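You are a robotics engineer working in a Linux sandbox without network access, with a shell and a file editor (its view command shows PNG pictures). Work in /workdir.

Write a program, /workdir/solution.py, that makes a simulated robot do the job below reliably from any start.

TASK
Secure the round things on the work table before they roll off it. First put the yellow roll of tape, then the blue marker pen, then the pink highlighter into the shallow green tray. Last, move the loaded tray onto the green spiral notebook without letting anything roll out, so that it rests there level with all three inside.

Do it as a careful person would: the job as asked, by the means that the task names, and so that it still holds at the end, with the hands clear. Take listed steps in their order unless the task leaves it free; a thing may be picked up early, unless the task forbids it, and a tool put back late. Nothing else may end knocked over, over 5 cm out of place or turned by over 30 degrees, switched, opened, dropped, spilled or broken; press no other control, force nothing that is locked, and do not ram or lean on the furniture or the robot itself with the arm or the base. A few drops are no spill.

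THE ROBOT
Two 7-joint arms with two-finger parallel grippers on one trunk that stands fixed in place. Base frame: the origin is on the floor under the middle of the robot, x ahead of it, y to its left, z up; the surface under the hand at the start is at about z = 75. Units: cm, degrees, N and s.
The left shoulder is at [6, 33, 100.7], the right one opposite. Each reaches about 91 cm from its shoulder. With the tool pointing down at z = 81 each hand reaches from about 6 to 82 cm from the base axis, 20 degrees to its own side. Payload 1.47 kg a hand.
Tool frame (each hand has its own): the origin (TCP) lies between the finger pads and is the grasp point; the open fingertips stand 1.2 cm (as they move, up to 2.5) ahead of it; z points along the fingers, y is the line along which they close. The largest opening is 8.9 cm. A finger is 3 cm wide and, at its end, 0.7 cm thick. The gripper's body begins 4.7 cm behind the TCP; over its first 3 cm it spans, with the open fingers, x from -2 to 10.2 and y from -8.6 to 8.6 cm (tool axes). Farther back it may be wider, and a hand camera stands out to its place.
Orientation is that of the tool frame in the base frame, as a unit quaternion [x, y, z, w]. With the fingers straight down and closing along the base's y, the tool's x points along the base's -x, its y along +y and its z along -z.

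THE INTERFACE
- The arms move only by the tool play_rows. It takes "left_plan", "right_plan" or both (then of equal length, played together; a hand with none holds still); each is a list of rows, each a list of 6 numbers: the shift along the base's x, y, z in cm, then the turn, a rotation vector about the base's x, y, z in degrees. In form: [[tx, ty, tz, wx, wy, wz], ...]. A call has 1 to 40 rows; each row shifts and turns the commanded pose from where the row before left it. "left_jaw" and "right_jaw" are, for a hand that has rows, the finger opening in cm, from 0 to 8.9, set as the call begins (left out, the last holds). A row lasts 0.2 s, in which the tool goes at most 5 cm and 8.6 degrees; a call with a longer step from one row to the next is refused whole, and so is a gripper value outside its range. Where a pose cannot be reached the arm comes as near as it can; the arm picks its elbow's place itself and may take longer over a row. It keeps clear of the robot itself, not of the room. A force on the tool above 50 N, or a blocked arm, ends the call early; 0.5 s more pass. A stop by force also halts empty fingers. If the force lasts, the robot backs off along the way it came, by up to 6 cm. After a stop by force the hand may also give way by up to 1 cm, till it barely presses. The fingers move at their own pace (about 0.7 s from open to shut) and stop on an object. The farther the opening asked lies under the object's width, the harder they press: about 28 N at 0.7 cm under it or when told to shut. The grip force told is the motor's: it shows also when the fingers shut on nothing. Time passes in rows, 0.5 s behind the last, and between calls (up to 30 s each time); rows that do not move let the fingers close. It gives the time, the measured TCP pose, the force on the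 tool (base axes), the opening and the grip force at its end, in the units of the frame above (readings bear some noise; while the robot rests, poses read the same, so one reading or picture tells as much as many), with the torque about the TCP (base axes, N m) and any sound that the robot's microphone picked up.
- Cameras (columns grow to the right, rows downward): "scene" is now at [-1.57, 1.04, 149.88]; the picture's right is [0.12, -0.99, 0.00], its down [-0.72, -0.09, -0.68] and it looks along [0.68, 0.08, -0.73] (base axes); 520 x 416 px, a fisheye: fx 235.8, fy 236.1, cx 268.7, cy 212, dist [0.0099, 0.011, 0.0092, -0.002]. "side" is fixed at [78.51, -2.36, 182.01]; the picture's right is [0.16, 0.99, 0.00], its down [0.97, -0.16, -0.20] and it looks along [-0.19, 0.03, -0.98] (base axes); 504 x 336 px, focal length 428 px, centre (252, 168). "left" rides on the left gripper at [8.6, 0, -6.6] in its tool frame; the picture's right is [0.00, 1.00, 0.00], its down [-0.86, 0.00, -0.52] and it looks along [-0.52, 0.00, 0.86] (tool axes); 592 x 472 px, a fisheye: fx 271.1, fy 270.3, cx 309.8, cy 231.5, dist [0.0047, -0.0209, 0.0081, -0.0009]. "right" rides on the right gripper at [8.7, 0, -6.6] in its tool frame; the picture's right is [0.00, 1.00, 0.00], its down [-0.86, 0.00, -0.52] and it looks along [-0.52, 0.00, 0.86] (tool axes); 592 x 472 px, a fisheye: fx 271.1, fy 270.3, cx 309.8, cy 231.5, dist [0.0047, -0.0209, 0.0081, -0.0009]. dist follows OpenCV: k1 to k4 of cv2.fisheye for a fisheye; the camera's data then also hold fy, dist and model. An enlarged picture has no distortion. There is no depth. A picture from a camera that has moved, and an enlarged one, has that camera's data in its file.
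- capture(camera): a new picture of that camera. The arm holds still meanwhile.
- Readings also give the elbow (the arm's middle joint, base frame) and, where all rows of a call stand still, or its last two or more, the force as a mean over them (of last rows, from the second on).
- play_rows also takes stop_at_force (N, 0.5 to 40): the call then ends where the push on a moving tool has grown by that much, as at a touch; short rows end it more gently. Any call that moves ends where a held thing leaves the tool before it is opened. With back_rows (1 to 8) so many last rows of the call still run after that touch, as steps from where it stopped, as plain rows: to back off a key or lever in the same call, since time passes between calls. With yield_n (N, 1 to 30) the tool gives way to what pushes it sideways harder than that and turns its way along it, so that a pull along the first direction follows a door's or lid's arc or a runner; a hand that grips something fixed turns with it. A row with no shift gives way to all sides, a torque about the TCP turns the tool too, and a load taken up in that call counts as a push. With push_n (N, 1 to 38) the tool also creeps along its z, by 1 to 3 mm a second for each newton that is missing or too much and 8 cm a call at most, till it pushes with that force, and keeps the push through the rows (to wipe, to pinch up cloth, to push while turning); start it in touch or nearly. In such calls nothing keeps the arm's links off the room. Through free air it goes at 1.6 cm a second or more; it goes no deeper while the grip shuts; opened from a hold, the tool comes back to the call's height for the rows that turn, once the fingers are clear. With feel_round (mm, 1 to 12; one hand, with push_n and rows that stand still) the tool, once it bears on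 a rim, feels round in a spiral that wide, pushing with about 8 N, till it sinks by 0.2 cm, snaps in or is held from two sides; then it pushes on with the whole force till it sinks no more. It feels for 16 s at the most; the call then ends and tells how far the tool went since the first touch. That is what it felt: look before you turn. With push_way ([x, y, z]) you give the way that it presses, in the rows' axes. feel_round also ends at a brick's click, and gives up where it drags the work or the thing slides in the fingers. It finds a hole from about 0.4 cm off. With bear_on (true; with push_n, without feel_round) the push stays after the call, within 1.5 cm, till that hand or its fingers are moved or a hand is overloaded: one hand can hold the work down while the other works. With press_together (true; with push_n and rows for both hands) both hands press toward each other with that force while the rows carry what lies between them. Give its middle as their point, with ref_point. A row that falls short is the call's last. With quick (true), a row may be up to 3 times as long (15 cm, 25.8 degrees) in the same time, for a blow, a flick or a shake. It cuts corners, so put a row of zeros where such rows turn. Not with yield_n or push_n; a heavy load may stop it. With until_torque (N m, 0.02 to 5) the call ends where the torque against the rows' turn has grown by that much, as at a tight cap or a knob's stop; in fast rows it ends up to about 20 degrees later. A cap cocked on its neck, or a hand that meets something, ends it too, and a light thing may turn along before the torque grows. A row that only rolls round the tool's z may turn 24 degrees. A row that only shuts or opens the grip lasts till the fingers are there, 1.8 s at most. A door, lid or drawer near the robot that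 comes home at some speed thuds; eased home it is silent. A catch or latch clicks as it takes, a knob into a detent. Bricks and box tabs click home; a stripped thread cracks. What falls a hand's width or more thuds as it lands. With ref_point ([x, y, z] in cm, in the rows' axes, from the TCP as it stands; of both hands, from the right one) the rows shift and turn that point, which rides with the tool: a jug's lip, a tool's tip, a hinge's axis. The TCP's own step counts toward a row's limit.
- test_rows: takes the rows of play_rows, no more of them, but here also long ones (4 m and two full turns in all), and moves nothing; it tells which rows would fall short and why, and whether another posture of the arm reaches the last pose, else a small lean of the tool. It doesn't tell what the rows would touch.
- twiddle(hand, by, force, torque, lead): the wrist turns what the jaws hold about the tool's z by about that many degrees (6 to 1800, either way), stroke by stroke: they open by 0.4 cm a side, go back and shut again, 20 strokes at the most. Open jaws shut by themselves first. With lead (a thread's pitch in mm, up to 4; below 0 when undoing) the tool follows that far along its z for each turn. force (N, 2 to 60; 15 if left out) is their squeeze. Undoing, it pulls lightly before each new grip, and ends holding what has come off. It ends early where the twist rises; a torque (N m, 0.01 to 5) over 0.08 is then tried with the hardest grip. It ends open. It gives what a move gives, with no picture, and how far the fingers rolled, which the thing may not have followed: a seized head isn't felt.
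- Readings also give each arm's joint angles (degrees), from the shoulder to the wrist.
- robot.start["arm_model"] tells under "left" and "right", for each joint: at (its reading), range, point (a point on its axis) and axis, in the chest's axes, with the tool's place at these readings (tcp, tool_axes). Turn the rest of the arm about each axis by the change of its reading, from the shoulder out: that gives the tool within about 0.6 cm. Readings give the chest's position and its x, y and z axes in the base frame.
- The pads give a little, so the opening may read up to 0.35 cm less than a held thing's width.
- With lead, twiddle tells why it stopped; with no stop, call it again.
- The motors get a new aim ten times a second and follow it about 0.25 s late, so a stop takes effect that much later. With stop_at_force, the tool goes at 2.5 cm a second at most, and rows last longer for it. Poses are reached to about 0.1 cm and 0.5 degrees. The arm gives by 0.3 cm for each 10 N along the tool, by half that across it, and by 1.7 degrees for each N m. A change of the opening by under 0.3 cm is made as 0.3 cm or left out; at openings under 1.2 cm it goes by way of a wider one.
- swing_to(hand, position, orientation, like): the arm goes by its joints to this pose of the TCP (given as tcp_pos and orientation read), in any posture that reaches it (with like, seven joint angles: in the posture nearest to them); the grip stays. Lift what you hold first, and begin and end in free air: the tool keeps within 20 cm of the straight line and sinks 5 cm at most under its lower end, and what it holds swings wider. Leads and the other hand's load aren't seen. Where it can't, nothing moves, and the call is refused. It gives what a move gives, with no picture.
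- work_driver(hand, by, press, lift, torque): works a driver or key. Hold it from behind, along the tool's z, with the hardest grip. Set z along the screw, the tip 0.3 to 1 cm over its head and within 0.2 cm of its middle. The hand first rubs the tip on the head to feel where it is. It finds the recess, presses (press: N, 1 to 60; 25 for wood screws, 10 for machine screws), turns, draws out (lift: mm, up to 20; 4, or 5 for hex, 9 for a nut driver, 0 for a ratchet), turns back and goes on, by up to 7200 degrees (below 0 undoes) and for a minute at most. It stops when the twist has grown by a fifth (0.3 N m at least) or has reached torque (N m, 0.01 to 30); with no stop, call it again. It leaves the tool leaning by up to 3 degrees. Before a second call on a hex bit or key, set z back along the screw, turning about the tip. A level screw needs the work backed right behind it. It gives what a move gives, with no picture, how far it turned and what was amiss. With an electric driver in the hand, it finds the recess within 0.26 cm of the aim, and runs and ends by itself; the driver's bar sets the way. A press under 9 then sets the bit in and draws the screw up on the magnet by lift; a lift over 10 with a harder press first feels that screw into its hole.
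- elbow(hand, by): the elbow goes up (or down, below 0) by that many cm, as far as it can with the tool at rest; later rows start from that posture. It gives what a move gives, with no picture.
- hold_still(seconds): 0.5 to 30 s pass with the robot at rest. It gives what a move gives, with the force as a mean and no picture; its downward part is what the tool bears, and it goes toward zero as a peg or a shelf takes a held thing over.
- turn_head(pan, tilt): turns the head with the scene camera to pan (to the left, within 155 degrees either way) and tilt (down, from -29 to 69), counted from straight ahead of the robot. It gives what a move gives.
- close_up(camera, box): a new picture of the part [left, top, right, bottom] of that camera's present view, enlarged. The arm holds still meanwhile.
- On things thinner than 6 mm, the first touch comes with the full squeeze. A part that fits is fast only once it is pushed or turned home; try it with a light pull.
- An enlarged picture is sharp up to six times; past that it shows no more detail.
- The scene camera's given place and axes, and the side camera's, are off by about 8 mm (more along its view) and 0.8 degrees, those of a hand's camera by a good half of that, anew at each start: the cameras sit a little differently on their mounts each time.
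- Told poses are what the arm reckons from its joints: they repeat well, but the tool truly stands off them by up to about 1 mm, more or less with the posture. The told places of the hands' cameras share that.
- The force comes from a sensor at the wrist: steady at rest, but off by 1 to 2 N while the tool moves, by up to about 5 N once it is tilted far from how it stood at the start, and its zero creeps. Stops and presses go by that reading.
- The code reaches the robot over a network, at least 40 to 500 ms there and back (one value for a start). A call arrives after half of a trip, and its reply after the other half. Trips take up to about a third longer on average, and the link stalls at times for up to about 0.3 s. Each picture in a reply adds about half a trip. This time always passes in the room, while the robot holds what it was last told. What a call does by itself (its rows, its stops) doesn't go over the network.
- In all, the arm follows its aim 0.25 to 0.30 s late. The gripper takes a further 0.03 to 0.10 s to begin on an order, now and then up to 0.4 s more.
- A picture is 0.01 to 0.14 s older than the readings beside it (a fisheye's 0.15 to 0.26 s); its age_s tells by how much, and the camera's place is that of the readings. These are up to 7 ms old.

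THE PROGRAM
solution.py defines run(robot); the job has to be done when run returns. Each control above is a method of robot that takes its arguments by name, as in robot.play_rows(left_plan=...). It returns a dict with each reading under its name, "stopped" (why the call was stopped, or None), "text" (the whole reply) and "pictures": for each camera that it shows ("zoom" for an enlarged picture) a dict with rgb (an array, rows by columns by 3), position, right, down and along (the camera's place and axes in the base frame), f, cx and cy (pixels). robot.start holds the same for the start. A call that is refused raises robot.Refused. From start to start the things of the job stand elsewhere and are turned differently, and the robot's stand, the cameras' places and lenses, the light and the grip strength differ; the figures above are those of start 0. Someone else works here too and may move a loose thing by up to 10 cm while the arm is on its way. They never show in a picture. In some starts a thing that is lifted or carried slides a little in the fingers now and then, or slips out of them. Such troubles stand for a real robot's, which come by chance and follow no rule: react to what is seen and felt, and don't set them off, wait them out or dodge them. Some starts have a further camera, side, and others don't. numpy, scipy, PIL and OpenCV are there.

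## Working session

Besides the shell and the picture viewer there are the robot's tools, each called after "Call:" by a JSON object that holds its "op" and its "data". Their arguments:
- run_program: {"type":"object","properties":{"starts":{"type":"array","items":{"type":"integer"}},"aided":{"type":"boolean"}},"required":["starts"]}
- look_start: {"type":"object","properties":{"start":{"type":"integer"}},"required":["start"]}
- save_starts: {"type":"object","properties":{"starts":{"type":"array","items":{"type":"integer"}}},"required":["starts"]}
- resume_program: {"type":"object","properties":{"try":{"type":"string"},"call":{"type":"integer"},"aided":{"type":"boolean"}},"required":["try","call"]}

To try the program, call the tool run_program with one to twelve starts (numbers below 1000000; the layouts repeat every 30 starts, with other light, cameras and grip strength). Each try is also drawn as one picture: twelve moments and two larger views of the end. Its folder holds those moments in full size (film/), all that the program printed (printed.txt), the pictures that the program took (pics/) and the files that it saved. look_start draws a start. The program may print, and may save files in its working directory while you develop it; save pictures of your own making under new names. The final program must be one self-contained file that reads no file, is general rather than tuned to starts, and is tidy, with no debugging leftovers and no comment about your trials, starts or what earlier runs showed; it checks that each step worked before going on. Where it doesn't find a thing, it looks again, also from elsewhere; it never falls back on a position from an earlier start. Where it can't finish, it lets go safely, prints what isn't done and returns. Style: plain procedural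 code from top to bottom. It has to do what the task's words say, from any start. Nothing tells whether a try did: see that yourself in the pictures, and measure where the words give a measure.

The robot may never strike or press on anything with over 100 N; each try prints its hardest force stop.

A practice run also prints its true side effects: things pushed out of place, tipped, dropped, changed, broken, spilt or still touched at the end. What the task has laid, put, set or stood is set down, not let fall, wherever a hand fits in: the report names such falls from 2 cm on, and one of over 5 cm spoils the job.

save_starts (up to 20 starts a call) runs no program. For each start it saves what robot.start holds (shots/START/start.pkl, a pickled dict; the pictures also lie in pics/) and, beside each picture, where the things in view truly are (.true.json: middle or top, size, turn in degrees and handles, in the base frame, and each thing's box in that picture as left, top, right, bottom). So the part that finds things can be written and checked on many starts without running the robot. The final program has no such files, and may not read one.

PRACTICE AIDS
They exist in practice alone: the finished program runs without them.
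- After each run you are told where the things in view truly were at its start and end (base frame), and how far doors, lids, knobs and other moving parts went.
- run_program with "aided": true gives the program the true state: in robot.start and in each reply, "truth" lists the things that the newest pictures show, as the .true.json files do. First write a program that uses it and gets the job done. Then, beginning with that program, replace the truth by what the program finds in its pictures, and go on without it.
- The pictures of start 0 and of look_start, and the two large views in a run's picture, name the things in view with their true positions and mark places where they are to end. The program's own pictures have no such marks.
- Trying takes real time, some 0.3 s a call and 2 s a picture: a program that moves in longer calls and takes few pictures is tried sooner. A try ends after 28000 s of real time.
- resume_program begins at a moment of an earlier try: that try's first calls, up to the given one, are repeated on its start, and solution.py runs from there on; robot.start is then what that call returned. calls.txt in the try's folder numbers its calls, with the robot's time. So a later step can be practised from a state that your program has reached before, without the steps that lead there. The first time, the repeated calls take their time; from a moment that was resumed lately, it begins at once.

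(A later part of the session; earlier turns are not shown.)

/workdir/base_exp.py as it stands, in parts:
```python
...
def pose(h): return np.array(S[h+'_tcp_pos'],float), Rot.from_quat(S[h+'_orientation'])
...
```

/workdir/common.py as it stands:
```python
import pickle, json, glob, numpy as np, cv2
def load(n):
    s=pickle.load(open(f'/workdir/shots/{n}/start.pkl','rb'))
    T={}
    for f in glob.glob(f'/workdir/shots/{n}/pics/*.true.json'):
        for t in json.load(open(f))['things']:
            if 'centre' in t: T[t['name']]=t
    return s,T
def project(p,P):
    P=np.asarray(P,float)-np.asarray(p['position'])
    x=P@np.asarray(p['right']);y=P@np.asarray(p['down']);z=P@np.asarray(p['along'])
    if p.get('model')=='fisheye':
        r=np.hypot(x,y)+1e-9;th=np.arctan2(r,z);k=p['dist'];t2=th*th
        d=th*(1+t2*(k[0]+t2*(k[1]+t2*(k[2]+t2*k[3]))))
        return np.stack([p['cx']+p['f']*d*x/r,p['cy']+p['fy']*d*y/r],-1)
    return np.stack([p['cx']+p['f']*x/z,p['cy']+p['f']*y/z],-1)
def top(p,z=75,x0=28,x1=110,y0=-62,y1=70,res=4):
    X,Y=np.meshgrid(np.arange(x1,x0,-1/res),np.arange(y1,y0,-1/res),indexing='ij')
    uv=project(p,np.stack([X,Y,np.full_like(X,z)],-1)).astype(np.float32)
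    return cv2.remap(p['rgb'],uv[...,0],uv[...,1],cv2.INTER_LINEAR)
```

View /workdir/v/a.jpg

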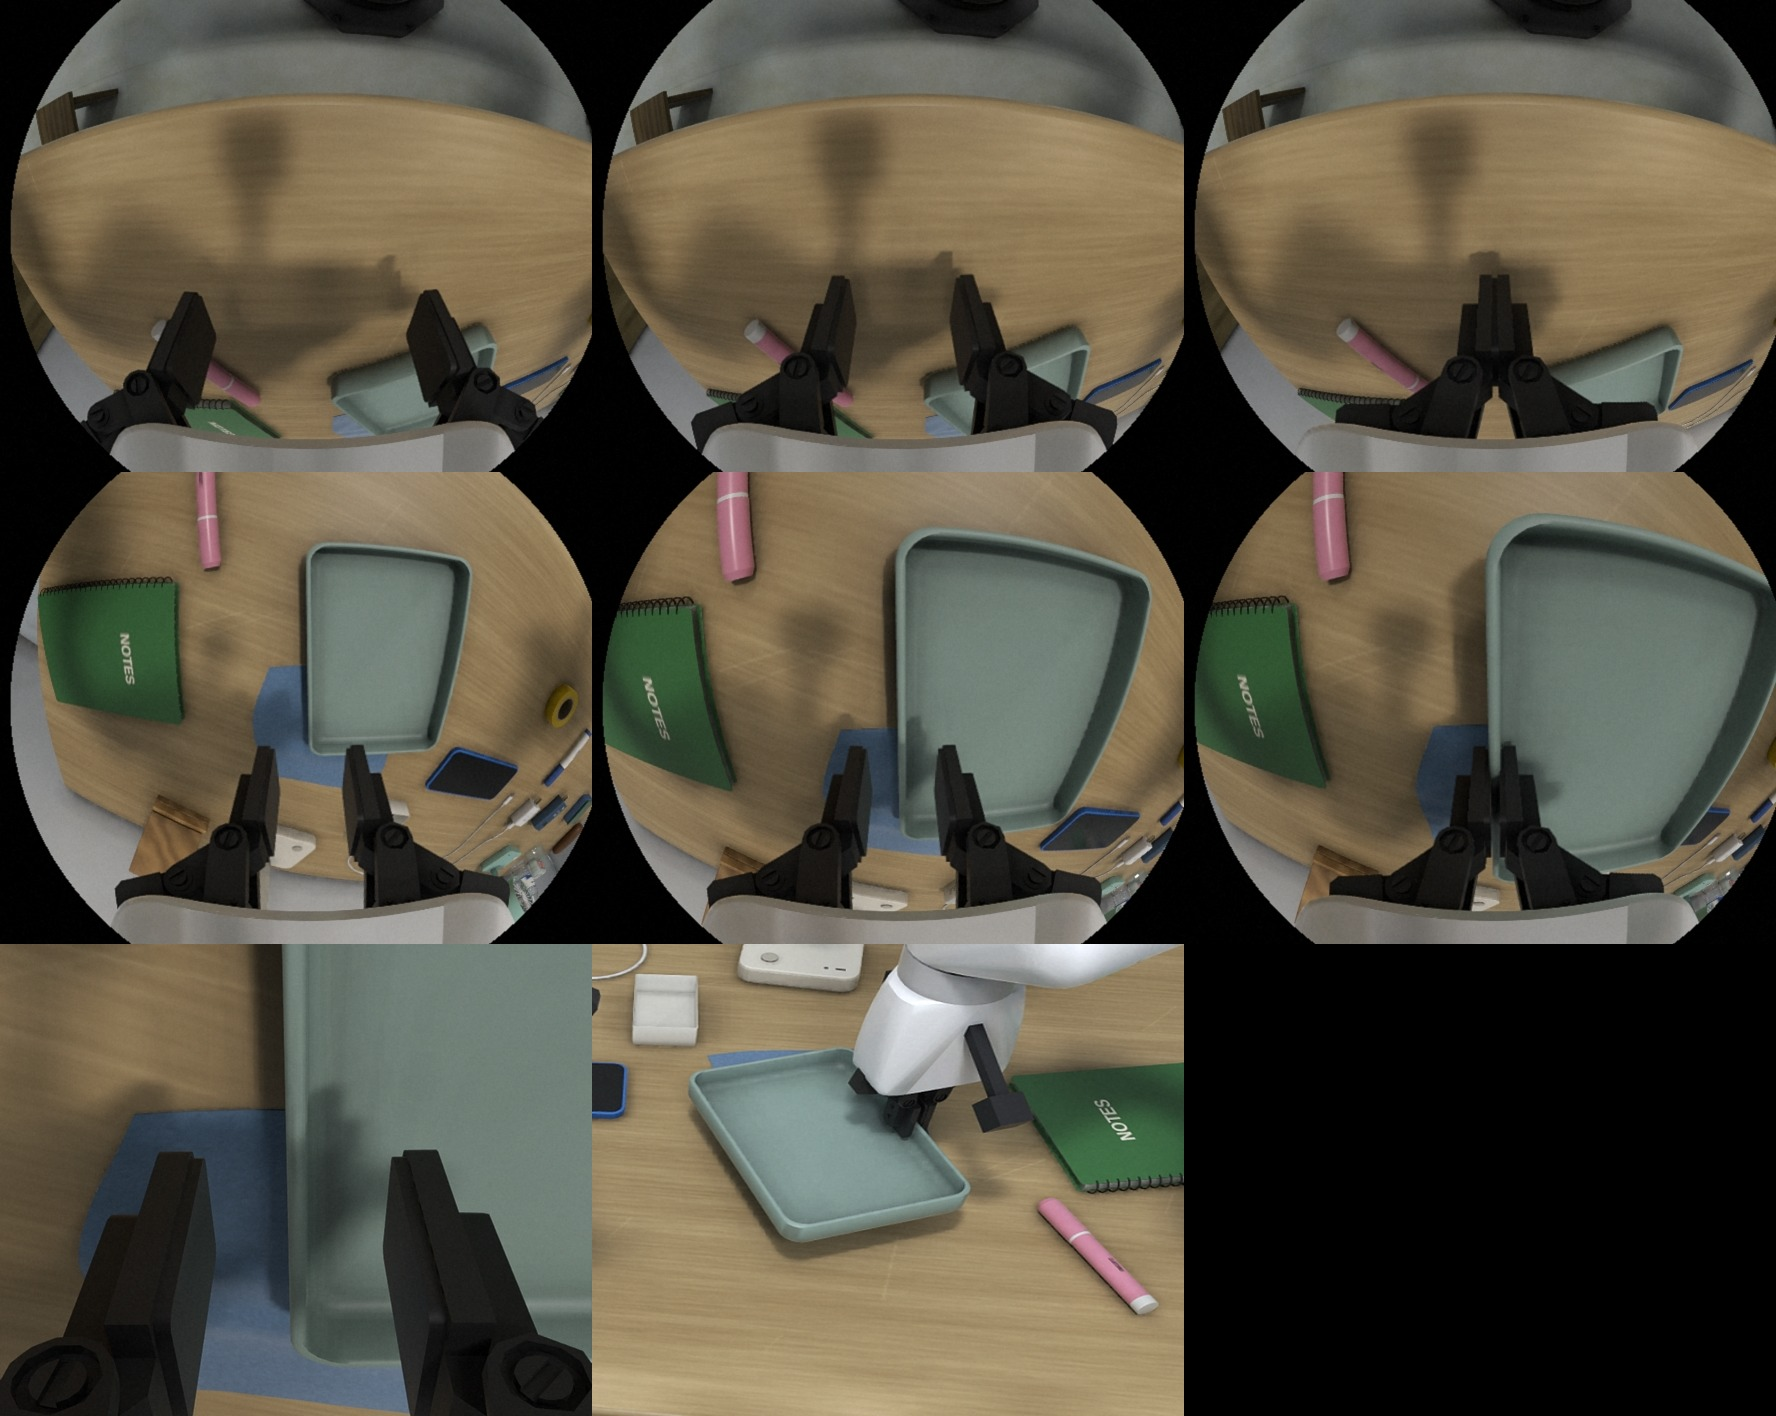

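```bash
cd /workdir; cat > an1.py <<'E'
from common import *
from scipy.spatial.transform import Rotation as Rot
np.set_printoptions(precision=2,suppress=True,linewidth=200)
for n in range(0,12):
    s,T=load(n)
    for h in ['left','right']:
        p=s['pictures'][h];R=Rot.from_quat(s[h+'_orientation']).as_matrix()
        print(n,h,R.T@(p['position']-s[h+'_tcp_pos']),(R.T@p['along']*100),(R.T@p['right']*100),p['f'],p['fy'],p['cx'],p['cy'],p['dist']*100,p['rgb'].shape,s[h+'_gripper_width'])
import collections
D=collections.defaultdict(list)
def pts(t,us,vs,z):
    a=np.radians(t['yaw']);U,V=np.meshgrid(us,vs)
    return np.stack([t['centre'][0]+U*np.cos(a)-V*np.sin(a),t['centre'][1]+U*np.sin(a)+V*np.cos(a),np.full_like(U,z)],-1).reshape(-1,3)
for n in range(40):
    s,T=load(n)
    for h in ['left','right']:
        p=s['pictures'][h];im=cv2.GaussianBlur(p['rgb'].astype(np.float32),(0,0),1)
        def samp(P):
            uv=project(p,P);ok=(uv[:,1]>10)&(uv[:,1]<270)&(np.hypot(uv[:,0]-p['cx'],uv[:,1]-p['cy'])<230)
            if ok.mean()<0.6: return None
            uv=uv[ok].round().astype(int);return np.median(im[uv[:,1],uv[:,0]],0)
        X,Y=np.meshgrid(np.arange(44,70.),np.arange(-20,20.)+p['position'][1]*0.7)
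        w=samp(np.stack([X,Y,X*0+75],-1).reshape(-1,3))
        if w is None: continue
        lw=np.log(w);D['woodraw'].append([lw[0]-lw[1],lw[2]-lw[1],lw[1]])
        L=np.linspace
        t=T['insulating tape'];a=L(0,6.28,30)
        Q={'tape':np.stack([t['centre'][0]+2.4*np.cos(a),t['centre'][1]+2.4*np.sin(a),a*0+76.9],-1),
         'tray':pts(T['small tray'],L(-7,7,9),L(-4,4,9),75.5),'book':pts(T['notebook'],L(-5,5,9),L(-8,8,9),76.3),
         'pink':pts(T['highlighter'],L(-4,4,19),L(-.1,.1,2),75.9),'mA':pts(T['marker pen'],L(3,6,9),L(-.1,.1,2),75.9),'mB':pts(T['marker pen'],L(-4,1,9),L(-.1,.1,2),75.9)}
        for k,P in Q.items():
            c=samp(P)
            if c is not None:
                l=np.log(c+1)-lw;D[k].append([l[0]-l[1],l[2]-l[1],l[1]])
for k,v in D.items():
    v=np.array(v);print(k,len(v),'med',np.median(v,0),'p5',np.percentile(v,5,0),'p95',np.percentile(v,95,0),'min',v.min(0),'max',v.max(0))
ims=[]
for n in range(12):
    s,T=load(n); ims.append(s['pictures']['left']['rgb'][260:470,70:550,::-1])
cv2.imwrite('v/a.jpg',np.vstack([np.hstack(ims[i:i+3]) for i in range(0,12,3)]))
E
python3 an1.py
```

```text
0 left [ 8.67 -0.03 -6.63] [-51.79  -0.01  85.54] [  0.05 100.     0.03] 271.1 270.3 309.8 231.5 [ 0.47 -2.09  0.81 -0.09] (472, 592, 3) 8.88
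0 right [ 8.61  0.06 -6.69] [-51.91  -0.05  85.47] [  0.03 100.     0.07] 271.1 270.3 309.8 231.5 [ 0.47 -2.09  0.81 -0.09] (472, 592, 3) 8.88
1 left [ 8.66  0.02 -6.65] [-51.62  -0.32  85.65] [ -0.2  100.     0.25] 271.1 270.3 309.8 231.5 [ 0.47 -2.09  0.81 -0.09] (472, 592, 3) 8.87
1 right [ 8.58  0.01 -6.67] [-51.7   -0.26  85.6 ] [ -0.16 100.     0.21] 271.1 270.3 309.8 231.5 [ 0.47 -2.09  0.81 -0.09] (472, 592, 3) 8.87
2 left [ 8.64  0.02 -6.6 ] [-51.65  -0.09  85.63] [ -0.23 100.    -0.03] 271.1 270.3 309.8 231.5 [ 0.47 -2.09  0.81 -0.09] (472, 592, 3) 8.88
2 right [ 8.73 -0.07 -6.69] [-51.73  -0.04  85.57] [ -0.11 100.    -0.02] 271.1 270.3 309.8 231.5 [ 0.47 -2.09  0.81 -0.09] (472, 592, 3) 8.88
3 left [ 8.59  0.01 -6.64] [-51.68   0.1   85.6 ] [  0.16 100.    -0.01] 271.1 270.3 309.8 231.5 [ 0.47 -2.09  0.81 -0.09] (472, 592, 3) 8.87
3 right [ 8.7  -0.02 -6.66] [-51.79  -0.01  85.55] [  0.03 100.     0.03] 271.1 270.3 309.8 231.5 [ 0.47 -2.09  0.81 -0.09] (472, 592, 3) 8.87
4 left [ 8.66  0.01 -6.61] [-51.59   0.01  85.66] [  0.07 100.     0.04] 271.1 270.3 309.8 231.5 [ 0.47 -2.09  0.81 -0.09] (472, 592, 3) 8.87
4 right [ 8.58 -0.03 -6.67] [-51.72  -0.02  85.58] [  0.03 100.     0.05] 271.1 270.3 309.8 231.5 [ 0.47 -2.09  0.81 -0.09] (472, 592, 3) 8.87
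5 left [ 8.66  0.03 -6.65] [-51.72  -0.19  85.59] [  0.02 100.     0.23] 271.1 270.3 309.8 231.5 [ 0.47 -2.09  0.81 -0.09] (472, 592, 3) 8.89
5 right [ 8.66 -0.05 -6.66] [-51.7   -0.24  85.6 ] [ -0.06 100.     0.26] 271.1 270.3 309.8 231.5 [ 0.47 -2.09  0.81 -0.09] (472, 592, 3) 8.89
6 left [ 8.67 -0.01 -6.63] [-51.82  -0.09  85.53] [  0.11 100.     0.17] 271.1 270.3 309.8 231.5 [ 0.47 -2.09  0.81 -0.09] (472, 592, 3) 8.88
6 right [ 8.54  0.05 -6.72] [-51.7   -0.14  85.6 ] [  0.02 100.     0.18] 271.1 270.3 309.8 231.5 [ 0.47 -2.09  0.81 -0.09] (472, 592, 3) 8.88
7 left [ 8.65  0.03 -6.6 ] [-51.84  -0.02  85.51] [  0.23 100.     0.16] 271.1 270.3 309.8 231.5 [ 0.47 -2.09  0.81 -0.09] (472, 592, 3) 8.88
7 right [ 8.71 -0.11 -6.67] [-51.82  -0.02  85.53] [  0.08 100.     0.07] 271.1 270.3 309.8 231.5 [ 0.47 -2.09  0.81 -0.09] (472, 592, 3) 8.88
8 left [ 8.61  0.03 -6.62] [-51.77  -0.08  85.55] [ -0.17 100.    -0.02] 271.1 270.3 309.8 231.5 [ 0.47 -2.09  0.81 -0.09] (472, 592, 3) 8.88
8 right [ 8.68 -0.1  -6.69] [-51.79  -0.04  85.55] [ -0.09 100.    -0.  ] 271.1 270.3 309.8 231.5 [ 0.47 -2.09  0.81 -0.09] (472, 592, 3) 8.88
9 left [ 8.67 -0.01 -6.62] [-51.71  -0.07  85.59] [ -0.13 100.     0.01] 271.1 270.3 309.8 231.5 [ 0.47 -2.09  0.81 -0.09] (472, 592, 3) 8.88
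9 right [ 8.57 -0.04 -6.68] [-51.7    0.    85.59] [ -0.12 100.    -0.08] 271.1 270.3 309.8 231.5 [ 0.47 -2.09  0.81 -0.09] (472, 592, 3) 8.88
10 left [ 8.6  -0.01 -6.6 ] [-51.74  -0.13  85.57] [  0.11 100.     0.21] 271.1 270.3 309.8 231.5 [ 0.47 -2.09  0.81 -0.09] (472, 592, 3) 8.88
10 right [ 8.72 -0.02 -6.68] [-51.79  -0.03  85.55] [  0.03 100.     0.05] 271.1 270.3 309.8 231.5 [ 0.47 -2.09  0.81 -0.09] (472, 592, 3) 8.88
11 left [ 8.63 -0.02 -6.63] [-51.61   0.15  85.65] [  0.03 100.    -0.17] 271.1 270.3 309.8 231.5 [ 0.47 -2.09  0.81 -0.09] (472, 592, 3) 8.9
11 right [ 8.73  0.04 -6.7 ] [-51.71   0.09  85.59] [  0.1  100.    -0.04] 271.1 270.3 309.8 231.5 [ 0.47 -2.09  0.81 -0.09] (472, 592, 3) 8.9
woodraw 80 med [ 0.09 -0.32  4.63] p5 [-0.04 -0.39  4.44] p95 [ 0.17 -0.26  4.89] min [-0.08 -0.41  4.34] max [ 0.22 -0.18  5.12]
tape 45 med [ 0.08 -0.71  0.13] p5 [-0.   -0.89 -0.35] p95 [ 0.17 -0.46  0.35] min [-0.   -0.92 -0.56] max [ 0.19 -0.25  0.43]
pink 47 med [0.29 0.43 0.01] p5 [ 0.23  0.31 -0.42] p95 [0.41 0.47 0.17] min [ 0.19  0.22 -0.64] max [0.44 0.48 0.24]
mB 32 med [-0.07  0.28  0.19] p5 [-0.17  0.16 -0.17] p95 [0.04 0.34 0.49] min [-0.17  0.1  -0.68] max [0.07 0.35 0.51]
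mA 32 med [-0.38  0.78 -0.65] p5 [-0.51  0.44 -0.95] p95 [-0.05  0.87 -0.26] min [-0.52  0.28 -1.25] max [ 0.05  0.87 -0.12]
book 16 med [-0.58 -0.19 -0.4 ] p5 [-0.72 -0.24 -0.49] p95 [-0.51 -0.13 -0.09] min [-0.77 -0.24 -0.49] max [-0.49 -0.13 -0.07]
tray 44 med [-0.18  0.24  0.15] p5 [-0.3   0.21  0.07] p95 [-0.14  0.28  0.27] min [-0.32  0.15  0.03] max [-0.13  0.28  0.28]
```

View /workdir/v/a.jpg

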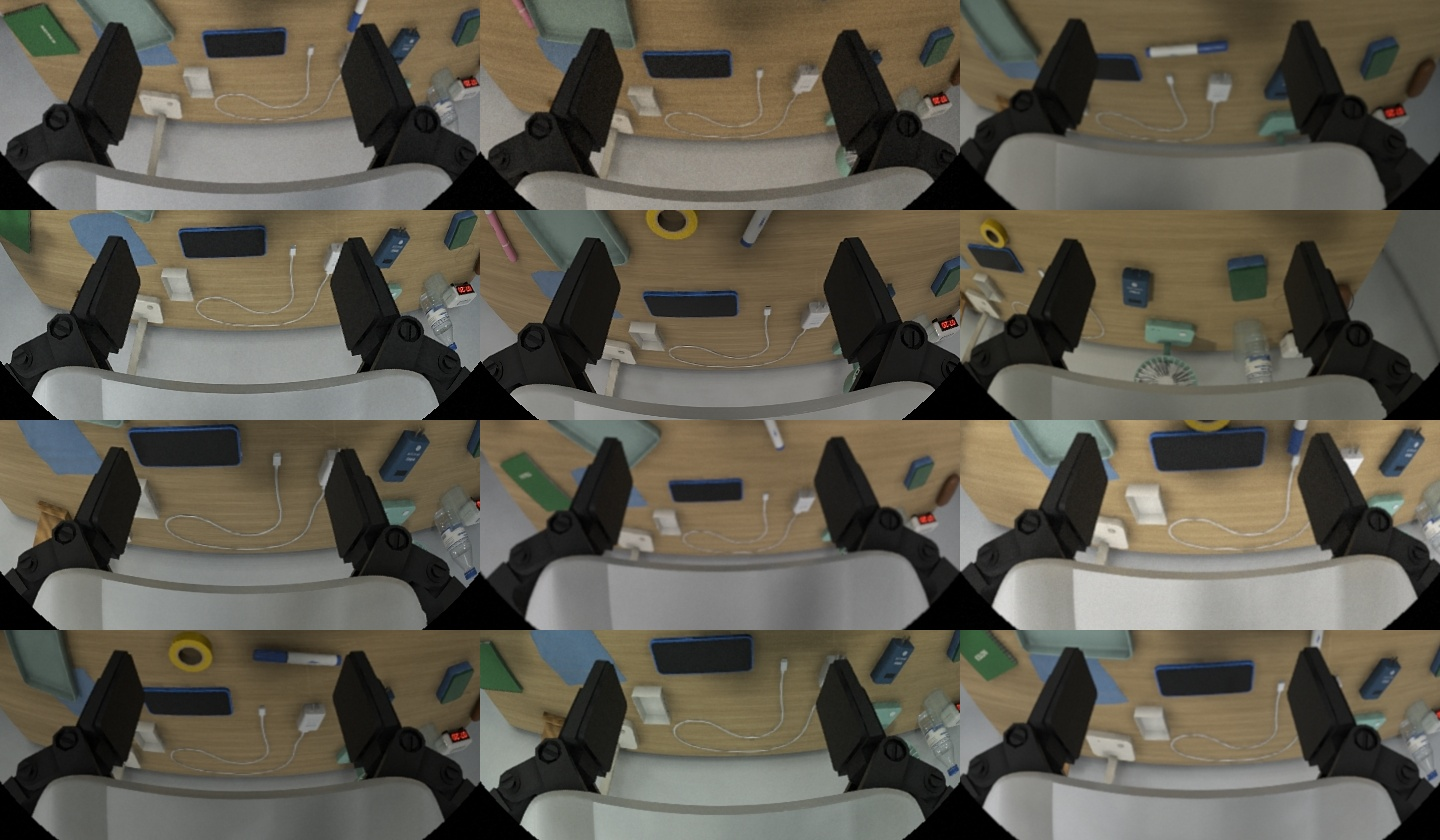

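```bash
cd /workdir; python3 -c "
from common import *
s,T=load(0)
im=s['pictures']['right']['rgb']
for n,(x,y) in dict(wood=(300,180),tray=(380,270),book=(240,320),cloth=(350,325),pink=(280,265),finger=(190,330),body=(300,460),floor=(300,100)).items(): print(n,im[y-1:y+2,x-1:x+2].reshape(-1,3).mean(0).round())
im=cv2.imread('shots/0/pics/000_right.png')[:,:,::-1]
for n,(x,y) in dict(wood=(300,180),tray=(380,270),book=(240,320)).items(): print(n,im[y-1:y+2,x-1:x+2].reshape(-1,3).mean(0).round())
"
cat > kin.py <<'E'
import numpy as np, pickle
from scipy.spatial.transform import Rotation as Rot
np.set_printoptions(precision=2,suppress=True,linewidth=200)
s=pickle.load(open('/workdir/shots/0/start.pkl','rb'))
def fk(h,q,pts=False):
    m=s['arm_model'][h];R=np.eye(3);t=np.zeros(3);P=[];A=[]
    for p,a,q0,qq in zip(m['point'],m['axis'],m['at'],q):
        p=np.array(p);a=np.array(a);P.append(R@p+t);A.append(R@a)
        r=Rot.from_rotvec(a*np.radians(qq-q0)).as_matrix();t=t+R@(p-r@p);R=R@r
    o=(R@np.array(m['tcp'])+t+[0,0,100.7],R@np.array(m['tool_axes']).T)
    return o+(np.array(P)+[0,0,100.7],np.array(A)) if pts else o
if __name__=='__main__':
  for h in ['left','right']:
    for q in ([0]*7,[0,0,0,90,0,90,0],[10,40,0,90,0,50,30]):
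        p,R,P,A=fk(h,q,True);print(h,q,p,R.T.round(2).tolist());
        if q[3]==0 or q[1]==0: print(P.tolist().__repr__()[:0],P.round(1).tolist())
E
python3 kin.py
```

```text
wood [143. 121.  86.]
tray [114. 129. 121.]
book [50. 85. 50.]
cloth [ 85. 102. 123.]
pink [166. 122. 130.]
finger [28. 25. 23.]
body [154. 154. 154.]
floor [110. 111. 103.]
wood [143. 121.  86.]
tray [114. 129. 121.]
book [50. 85. 50.]
left [0, 0, 0, 0, 0, 0, 0] [ -4.11  33.01 188.93] [[-1.0, 0.0, 0.0], [-0.0, -1.0, 0.0], [0.0, 0.0, 1.0]]
 [[6.0, 33.0, 100.7], [6.0, 33.0, 100.7], [6.0, 33.0, 130.0], [11.3, 33.0, 130.0], [3.5, 33.0, 164.2], [3.5, 33.0, 164.2], [-4.1, 33.0, 174.0]]
left [0, 0, 0, 90, 0, 90, 0] [ 53.11  33.   113.06] [[1.0, 0.0, -0.0], [0.0, -1.0, 0.0], [-0.0, -0.0, -1.0]]
 [[6.0, 33.0, 100.7], [6.0, 33.0, 100.7], [6.0, 33.0, 130.0], [11.3, 33.0, 130.0], [45.5, 33.0, 137.8], [45.5, 33.0, 137.8], [53.1, 33.0, 128.0]]
left [10, 40, 0, 90, 0, 50, 30] [66.75 22.3  79.  ] [[0.94, 0.34, -0.0], [0.34, -0.94, 0.0], [-0.0, -0.0, -1.0]]
right [0, 0, 0, 0, 0, 0, 0] [ -4.12 -32.99 188.94] [[-1.0, 0.0, 0.0], [-0.0, -1.0, 0.0], [0.0, 0.0, 1.0]]
 [[6.0, -33.0, 100.7], [6.0, -33.0, 100.7], [6.0, -33.0, 130.0], [11.2, -33.0, 130.0], [3.5, -33.0, 164.3], [3.5, -33.0, 164.3], [-4.1, -33.0, 174.0]]
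right [0, 0, 0, 90, 0, 90, 0] [ 53.11 -32.99 113.07] [[1.0, 0.0, 0.0], [0.0, -1.0, 0.0], [0.0, -0.0, -1.0]]
 [[6.0, -33.0, 100.7], [6.0, -33.0, 100.7], [6.0, -33.0, 130.0], [11.2, -33.0, 130.0], [45.5, -33.0, 137.8], [45.5, -33.0, 137.8], [53.1, -33.0, 128.1]]
right [10, 40, 0, 90, 0, 50, 30] [ 66.75 -22.28  79.01] [[0.94, -0.34, -0.0], [-0.34, -0.94, -0.0], [-0.0, 0.0, -1.0]]
```

```bash
cd /workdir; cat > an2.py <<'E'
from common import *
np.set_printoptions(precision=2,suppress=True,linewidth=200)
def pts(t,us,vs,z):
    a=np.radians(t['yaw']);U,V=np.meshgrid(us,vs)
    return np.stack([t['centre'][0]+U*np.cos(a)-V*np.sin(a),t['centre'][1]+U*np.sin(a)+V*np.cos(a),np.full_like(U,z)],-1).reshape(-1,3)
ch=lambda c: np.log([c[0]/c[1],c[2]/c[1]])
for n in range(0,40,2):
    s,T=load(n)
    for h in ['left','right']:
        p=s['pictures'][h];im=cv2.GaussianBlur(p['rgb'].astype(np.float32),(0,0),1)
        def samp(P):
            uv=project(p,P);ok=(uv[:,1]>10)&(uv[:,1]<280)&(np.hypot(uv[:,0]-p['cx'],uv[:,1]-p['cy'])<250)
            if ok.mean()<0.3: return np.array([np.nan]*3)
            uv=uv[ok].round().astype(int);return np.median(im[uv[:,1],uv[:,0]],0)
        X,Y=np.meshgrid(np.arange(44,70.),np.arange(-20,20.)+p['position'][1]*0.7)
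        w=samp(np.stack([X,Y,X*0+75],-1).reshape(-1,3))
        body=np.median(im[462:,250:370].reshape(-1,3),0)
        L=np.linspace
        tr=samp(pts(T['small tray'],L(-7,7,9),L(-4,4,9),75.5))
        bk=samp(pts(T['notebook'],L(-5,5,9),L(-8,8,9),76.3))
        print(n,h[0],'body',ch(body),'wood-body',ch(w)-ch(body),'tray-body',ch(tr)-ch(body),'tray-wood',ch(tr)-ch(w),'book-body',ch(bk)-ch(body),w.round())
E
python3 an2.py
```

```text
0 l body [-0.01  0.01] wood-body [ 0.1  -0.33] tray-body [-0.13 -0.07] tray-wood [-0.23  0.26] book-body [nan nan] [122. 111.  80.]
0 r body [ 0.   -0.01] wood-body [ 0.15 -0.33] tray-body [-0.13 -0.06] tray-wood [-0.28  0.27] book-body [nan nan] [132. 114.  81.]
2 l body [ 0.   -0.06] wood-body [ 0.14 -0.31] tray-body [-0.16 -0.03] tray-wood [-0.3   0.28] book-body [nan nan] [107.  92.  64.]
2 r body [ 0.01 -0.05] wood-body [ 0.   -0.27] tray-body [-0.18 -0.03] tray-wood [-0.18  0.24] book-body [-0.57 -0.5 ] [85. 84. 61.]
4 l body [ 0.02 -0.05] wood-body [ 0.02 -0.27] tray-body [-0.15 -0.01] tray-wood [-0.17  0.27] book-body [nan nan] [96. 92. 67.]
4 r body [ 0.02 -0.03] wood-body [ 0.03 -0.28] tray-body [-0.13 -0.04] tray-wood [-0.16  0.24] book-body [-0.52 -0.48] [98. 93. 69.]
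6 l body [-0.03 -0.02] wood-body [ 0.1  -0.27] tray-body [-0.14 -0.03] tray-wood [-0.24  0.24] book-body [nan nan] [125. 116.  87.]
6 r body [ 0.   -0.06] wood-body [ 0.12 -0.25] tray-body [-0.18  0.02] tray-wood [-0.3   0.27] book-body [-0.49 -0.41] [126. 111.  82.]
8 l body [ 0.   -0.02] wood-body [ 0.13 -0.3 ] tray-body [-0.14 -0.03] tray-wood [-0.27  0.27] book-body [nan nan] [170. 149. 108.]
8 r body [-0.02 -0.01] wood-body [ 0.09 -0.28] tray-body [-0.13 -0.03] tray-wood [-0.22  0.25] book-body [-0.55 -0.5 ] [180. 169. 126.]
10 l body [-0.06 -0.04] wood-body [ 0.04 -0.26] tray-body [-0.13 -0.04] tray-wood [-0.17  0.22] book-body [nan nan] [101. 103.  76.]
10 r body [-0.   -0.04] wood-body [ 0.15 -0.3 ] tray-body [-0.15 -0.05] tray-wood [-0.3   0.25] book-body [nan nan] [131. 114.  80.]
12 l body [-0.01 -0.03] wood-body [ 0.12 -0.34] tray-body [nan nan] tray-wood [nan nan] book-body [nan nan] [135. 121.  83.]
12 r body [-0.01 -0.04] wood-body [ 0.16 -0.33] tray-body [nan nan] tray-wood [nan nan] book-body [nan nan] [150. 129.  89.]
14 l body [-0.08 -0.  ] wood-body [ 0.13 -0.33] tray-body [nan nan] tray-wood [nan nan] book-body [-0.54 -0.53] [124. 117.  84.]
14 r body [-0.03 -0.03] wood-body [ 0.17 -0.33] tray-body [nan nan] tray-wood [nan nan] book-body [-0.53 -0.5 ] [133. 116.  81.]
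16 l body [ 0.01 -0.07] wood-body [ 0.06 -0.26] tray-body [-0.17  0.01] tray-wood [-0.23  0.26] book-body [-0.57 -0.43] [102.  94.  68.]
16 r body [-0.04 -0.01] wood-body [ 0.09 -0.32] tray-body [-0.14 -0.06] tray-wood [-0.22  0.26] book-body [-0.55 -0.51] [80. 76. 55.]
18 l body [-0.06  0.  ] wood-body [ 0.17 -0.33] tray-body [-0.14 -0.06] tray-wood [-0.31  0.27] book-body [nan nan] [103.  93.  67.]
18 r body [-0.01 -0.03] wood-body [ 0.01 -0.25] tray-body [-0.13 -0.06] tray-wood [-0.14  0.19] book-body [-0.48 -0.46] [109. 109.  82.]
20 l body [-0.01 -0.02] wood-body [ 0.04 -0.29] tray-body [-0.14 -0.05] tray-wood [-0.18  0.24] book-body [nan nan] [119. 116.  85.]
20 r body [-0.   -0.04] wood-body [ 0.05 -0.28] tray-body [-0.14 -0.04] tray-wood [-0.19  0.24] book-body [nan nan] [103.  98.  72.]
22 l body [-0.03  0.01] wood-body [ 0.17 -0.33] tray-body [nan nan] tray-wood [nan nan] book-body [-0.55 -0.53] [116. 100.  73.]
22 r body [-0.   -0.02] wood-body [ 0.16 -0.31] tray-body [nan nan] tray-wood [nan nan] book-body [-0.53 -0.49] [132. 113.  81.]
24 l body [-0.08  0.01] wood-body [ 0.19 -0.34] tray-body [-0.12 -0.07] tray-wood [-0.3   0.27] book-body [nan nan] [123. 111.  79.]
24 r body [-0.02 -0.01] wood-body [ 0.14 -0.32] tray-body [-0.13 -0.09] tray-wood [-0.26  0.23] book-body [nan nan] [123. 109.  78.]
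26 l body [-0.04 -0.02] wood-body [ 0.06 -0.28] tray-body [-0.13 -0.05] tray-wood [-0.19  0.23] book-body [nan nan] [95. 93. 68.]
26 r body [-0.02 -0.02] wood-body [ 0.02 -0.3 ] tray-body [-0.13 -0.06] tray-wood [-0.15  0.24] book-body [nan nan] [102. 102.  74.]
28 l body [-0.04  0.03] wood-body [ 0.15 -0.31] tray-body [-0.15 -0.04] tray-wood [-0.3   0.27] book-body [nan nan] [148. 133. 100.]
28 r body [-0.03  0.03] wood-body [ 0.13 -0.29] tray-body [-0.15 -0.03] tray-wood [-0.28  0.26] book-body [-0.5  -0.42] [157. 142. 109.]
30 l body [-0.04 -0.01] wood-body [ 0.16 -0.31] tray-body [-0.15 -0.04] tray-wood [-0.3   0.27] book-body [nan nan] [121. 108.  79.]
30 r body [-0.02 -0.04] wood-body [ 0.12 -0.29] tray-body [-0.15 -0.02] tray-wood [-0.27  0.27] book-body [nan nan] [118. 107.  77.]
32 l body [ 0.02 -0.06] wood-body [ 0.15 -0.33] tray-body [-0.13 -0.05] tray-wood [-0.28  0.27] book-body [nan nan] [118.  99.  68.]
32 r body [ 0.05 -0.03] wood-body [ 0.04 -0.29] tray-body [-0.13 -0.05] tray-wood [-0.17  0.24] book-body [-0.56 -0.54] [107.  97.  71.]
34 l body [-0.08  0.04] wood-body [-0.   -0.25] tray-body [-0.16 -0.06] tray-wood [-0.15  0.2 ] book-body [nan nan] [103. 112.  91.]
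34 r body [-0.06  0.01] wood-body [ 0.02 -0.29] tray-body [-0.16 -0.04] tray-wood [-0.18  0.25] book-body [-0.52 -0.47] [108. 114.  86.]
36 l body [ 0.01 -0.07] wood-body [ 0.13 -0.31] tray-body [-0.13 -0.06] tray-wood [-0.26  0.25] book-body [nan nan] [118. 102.  70.]
36 r body [-0.03 -0.04] wood-body [ 0.16 -0.32] tray-body [-0.12 -0.07] tray-wood [-0.27  0.25] book-body [-0.51 -0.49] [129. 113.  79.]
38 l body [ 0.01 -0.06] wood-body [ 0.2  -0.34] tray-body [nan nan] tray-wood [nan nan] book-body [nan nan] [109.  87.  59.]
38 r body [ 0.03 -0.05] wood-body [ 0.13 -0.33] tray-body [-0.12 -0.06] tray-wood [-0.24  0.27] book-body [-0.53 -0.51] [104.  89.  61.]
```

```bash
cd /workdir; cat > pack.py <<'E'
import numpy as np
from scipy.optimize import differential_evolution
def sdf(P,pose,sh):
    c,s=np.cos(np.radians(pose[2])),np.sin(np.radians(pose[2]));d=P-pose[:2]
    u=np.abs(d[:,0]*c+d[:,1]*s)-sh[0]+sh[2];v=np.abs(-d[:,0]*s+d[:,1]*c)-sh[1]+sh[2]
    return np.hypot(np.maximum(u,0),np.maximum(v,0))+np.minimum(np.maximum(u,v),0)-sh[2]
def box(a,b,n=15):
    t=np.linspace(-a,a,n);return np.r_[np.c_[t,t*0+b],np.c_[t,t*0-b]]
def put(P,p):
    c,s=np.cos(np.radians(p[2])),np.sin(np.radians(p[2]));return P@np.array([[c,s],[-s,c]])+p[:2]
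M=(6.75,1,.4);H=(6.1,.85,.4);T=(3.1,3.1,3.1);IN=(9.6,6.6,1)
def cl(x,tape,both):
    m,h=x[:3],x[3:6];Z=np.zeros(3)
    pm=put(np.r_[box(6.7,.9),box(1.5,1.8,5)],m);ph=put(np.r_[box(6.05,.8),box(1.5,1.75,5)],h)
    f=box(1.5,5.4,5);f=f if both else f[f[:,1]<0]
    return min((-sdf(pm,Z,IN)).min(),(-sdf(ph,Z,IN)).min(),sdf(pm,tape,T).min(),sdf(ph,tape,T).min(),sdf(ph,m,M).min(),sdf(f,m,M).min(),sdf(f,h,H).min(),sdf(f,tape,T).min())
for tape in ([5.2,-2.3,0],[5.2,-2.9,0],[5.9,-2.2,0],[5.2,2.3,0],[5.8,0,0]):
  for both in (0,1):
    best=min((differential_evolution(lambda x:-cl(x,np.array(tape),both),[(-7,7),(-5,5),(-90,90)]*2,seed=k,maxiter=150,popsize=12,polish=False) for k in range(3)),key=lambda r:r.fun)
    print(tape,both,round(-best.fun,2),best.x.round(1))
E
time python3 pack.py
```

```text
[5.2, -2.3, 0] 0 0.99 [-1.8  3.6  9.6 -3.  -1.7 31.7]
[5.2, -2.3, 0] 1 0.8 [  1.8   3.1  -8.6  -3.7  -0.2 -40.3]
[5.2, -2.9, 0] 0 1.11 [-1.7  3.4  9.9 -2.8 -1.8 29.9]
[5.2, -2.9, 0] 1 0.91 [ 0.1  3.3  5.5 -3.  -2.  29.2]
[5.9, -2.2, 0] 0 1.09 [-1.6  3.5  9.8 -2.9 -1.8 30.2]
[5.9, -2.2, 0] 1 0.91 [-0.1  3.1 11.3 -3.  -2.1 28.9]
[5.2, 2.3, 0] 0 1.02 [ 1.8 -3.3  2.2 -3.5  1.  40.8]
[5.2, 2.3, 0] 1 0.8 [  0.8  -3.5  -4.7  -3.2   2.  -30.9]
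[5.8, 0, 0] 0 0.93 [ -1.9   3.4  12.2  -0.8  -2.6 -22.1]
[5.8, 0, 0] 1 0.83 [-1.1  2.3 22.8 -2.7 -3.2 -6.8]
real	1m1.497s
user	1m0.925s
sys	0m0.125s
```

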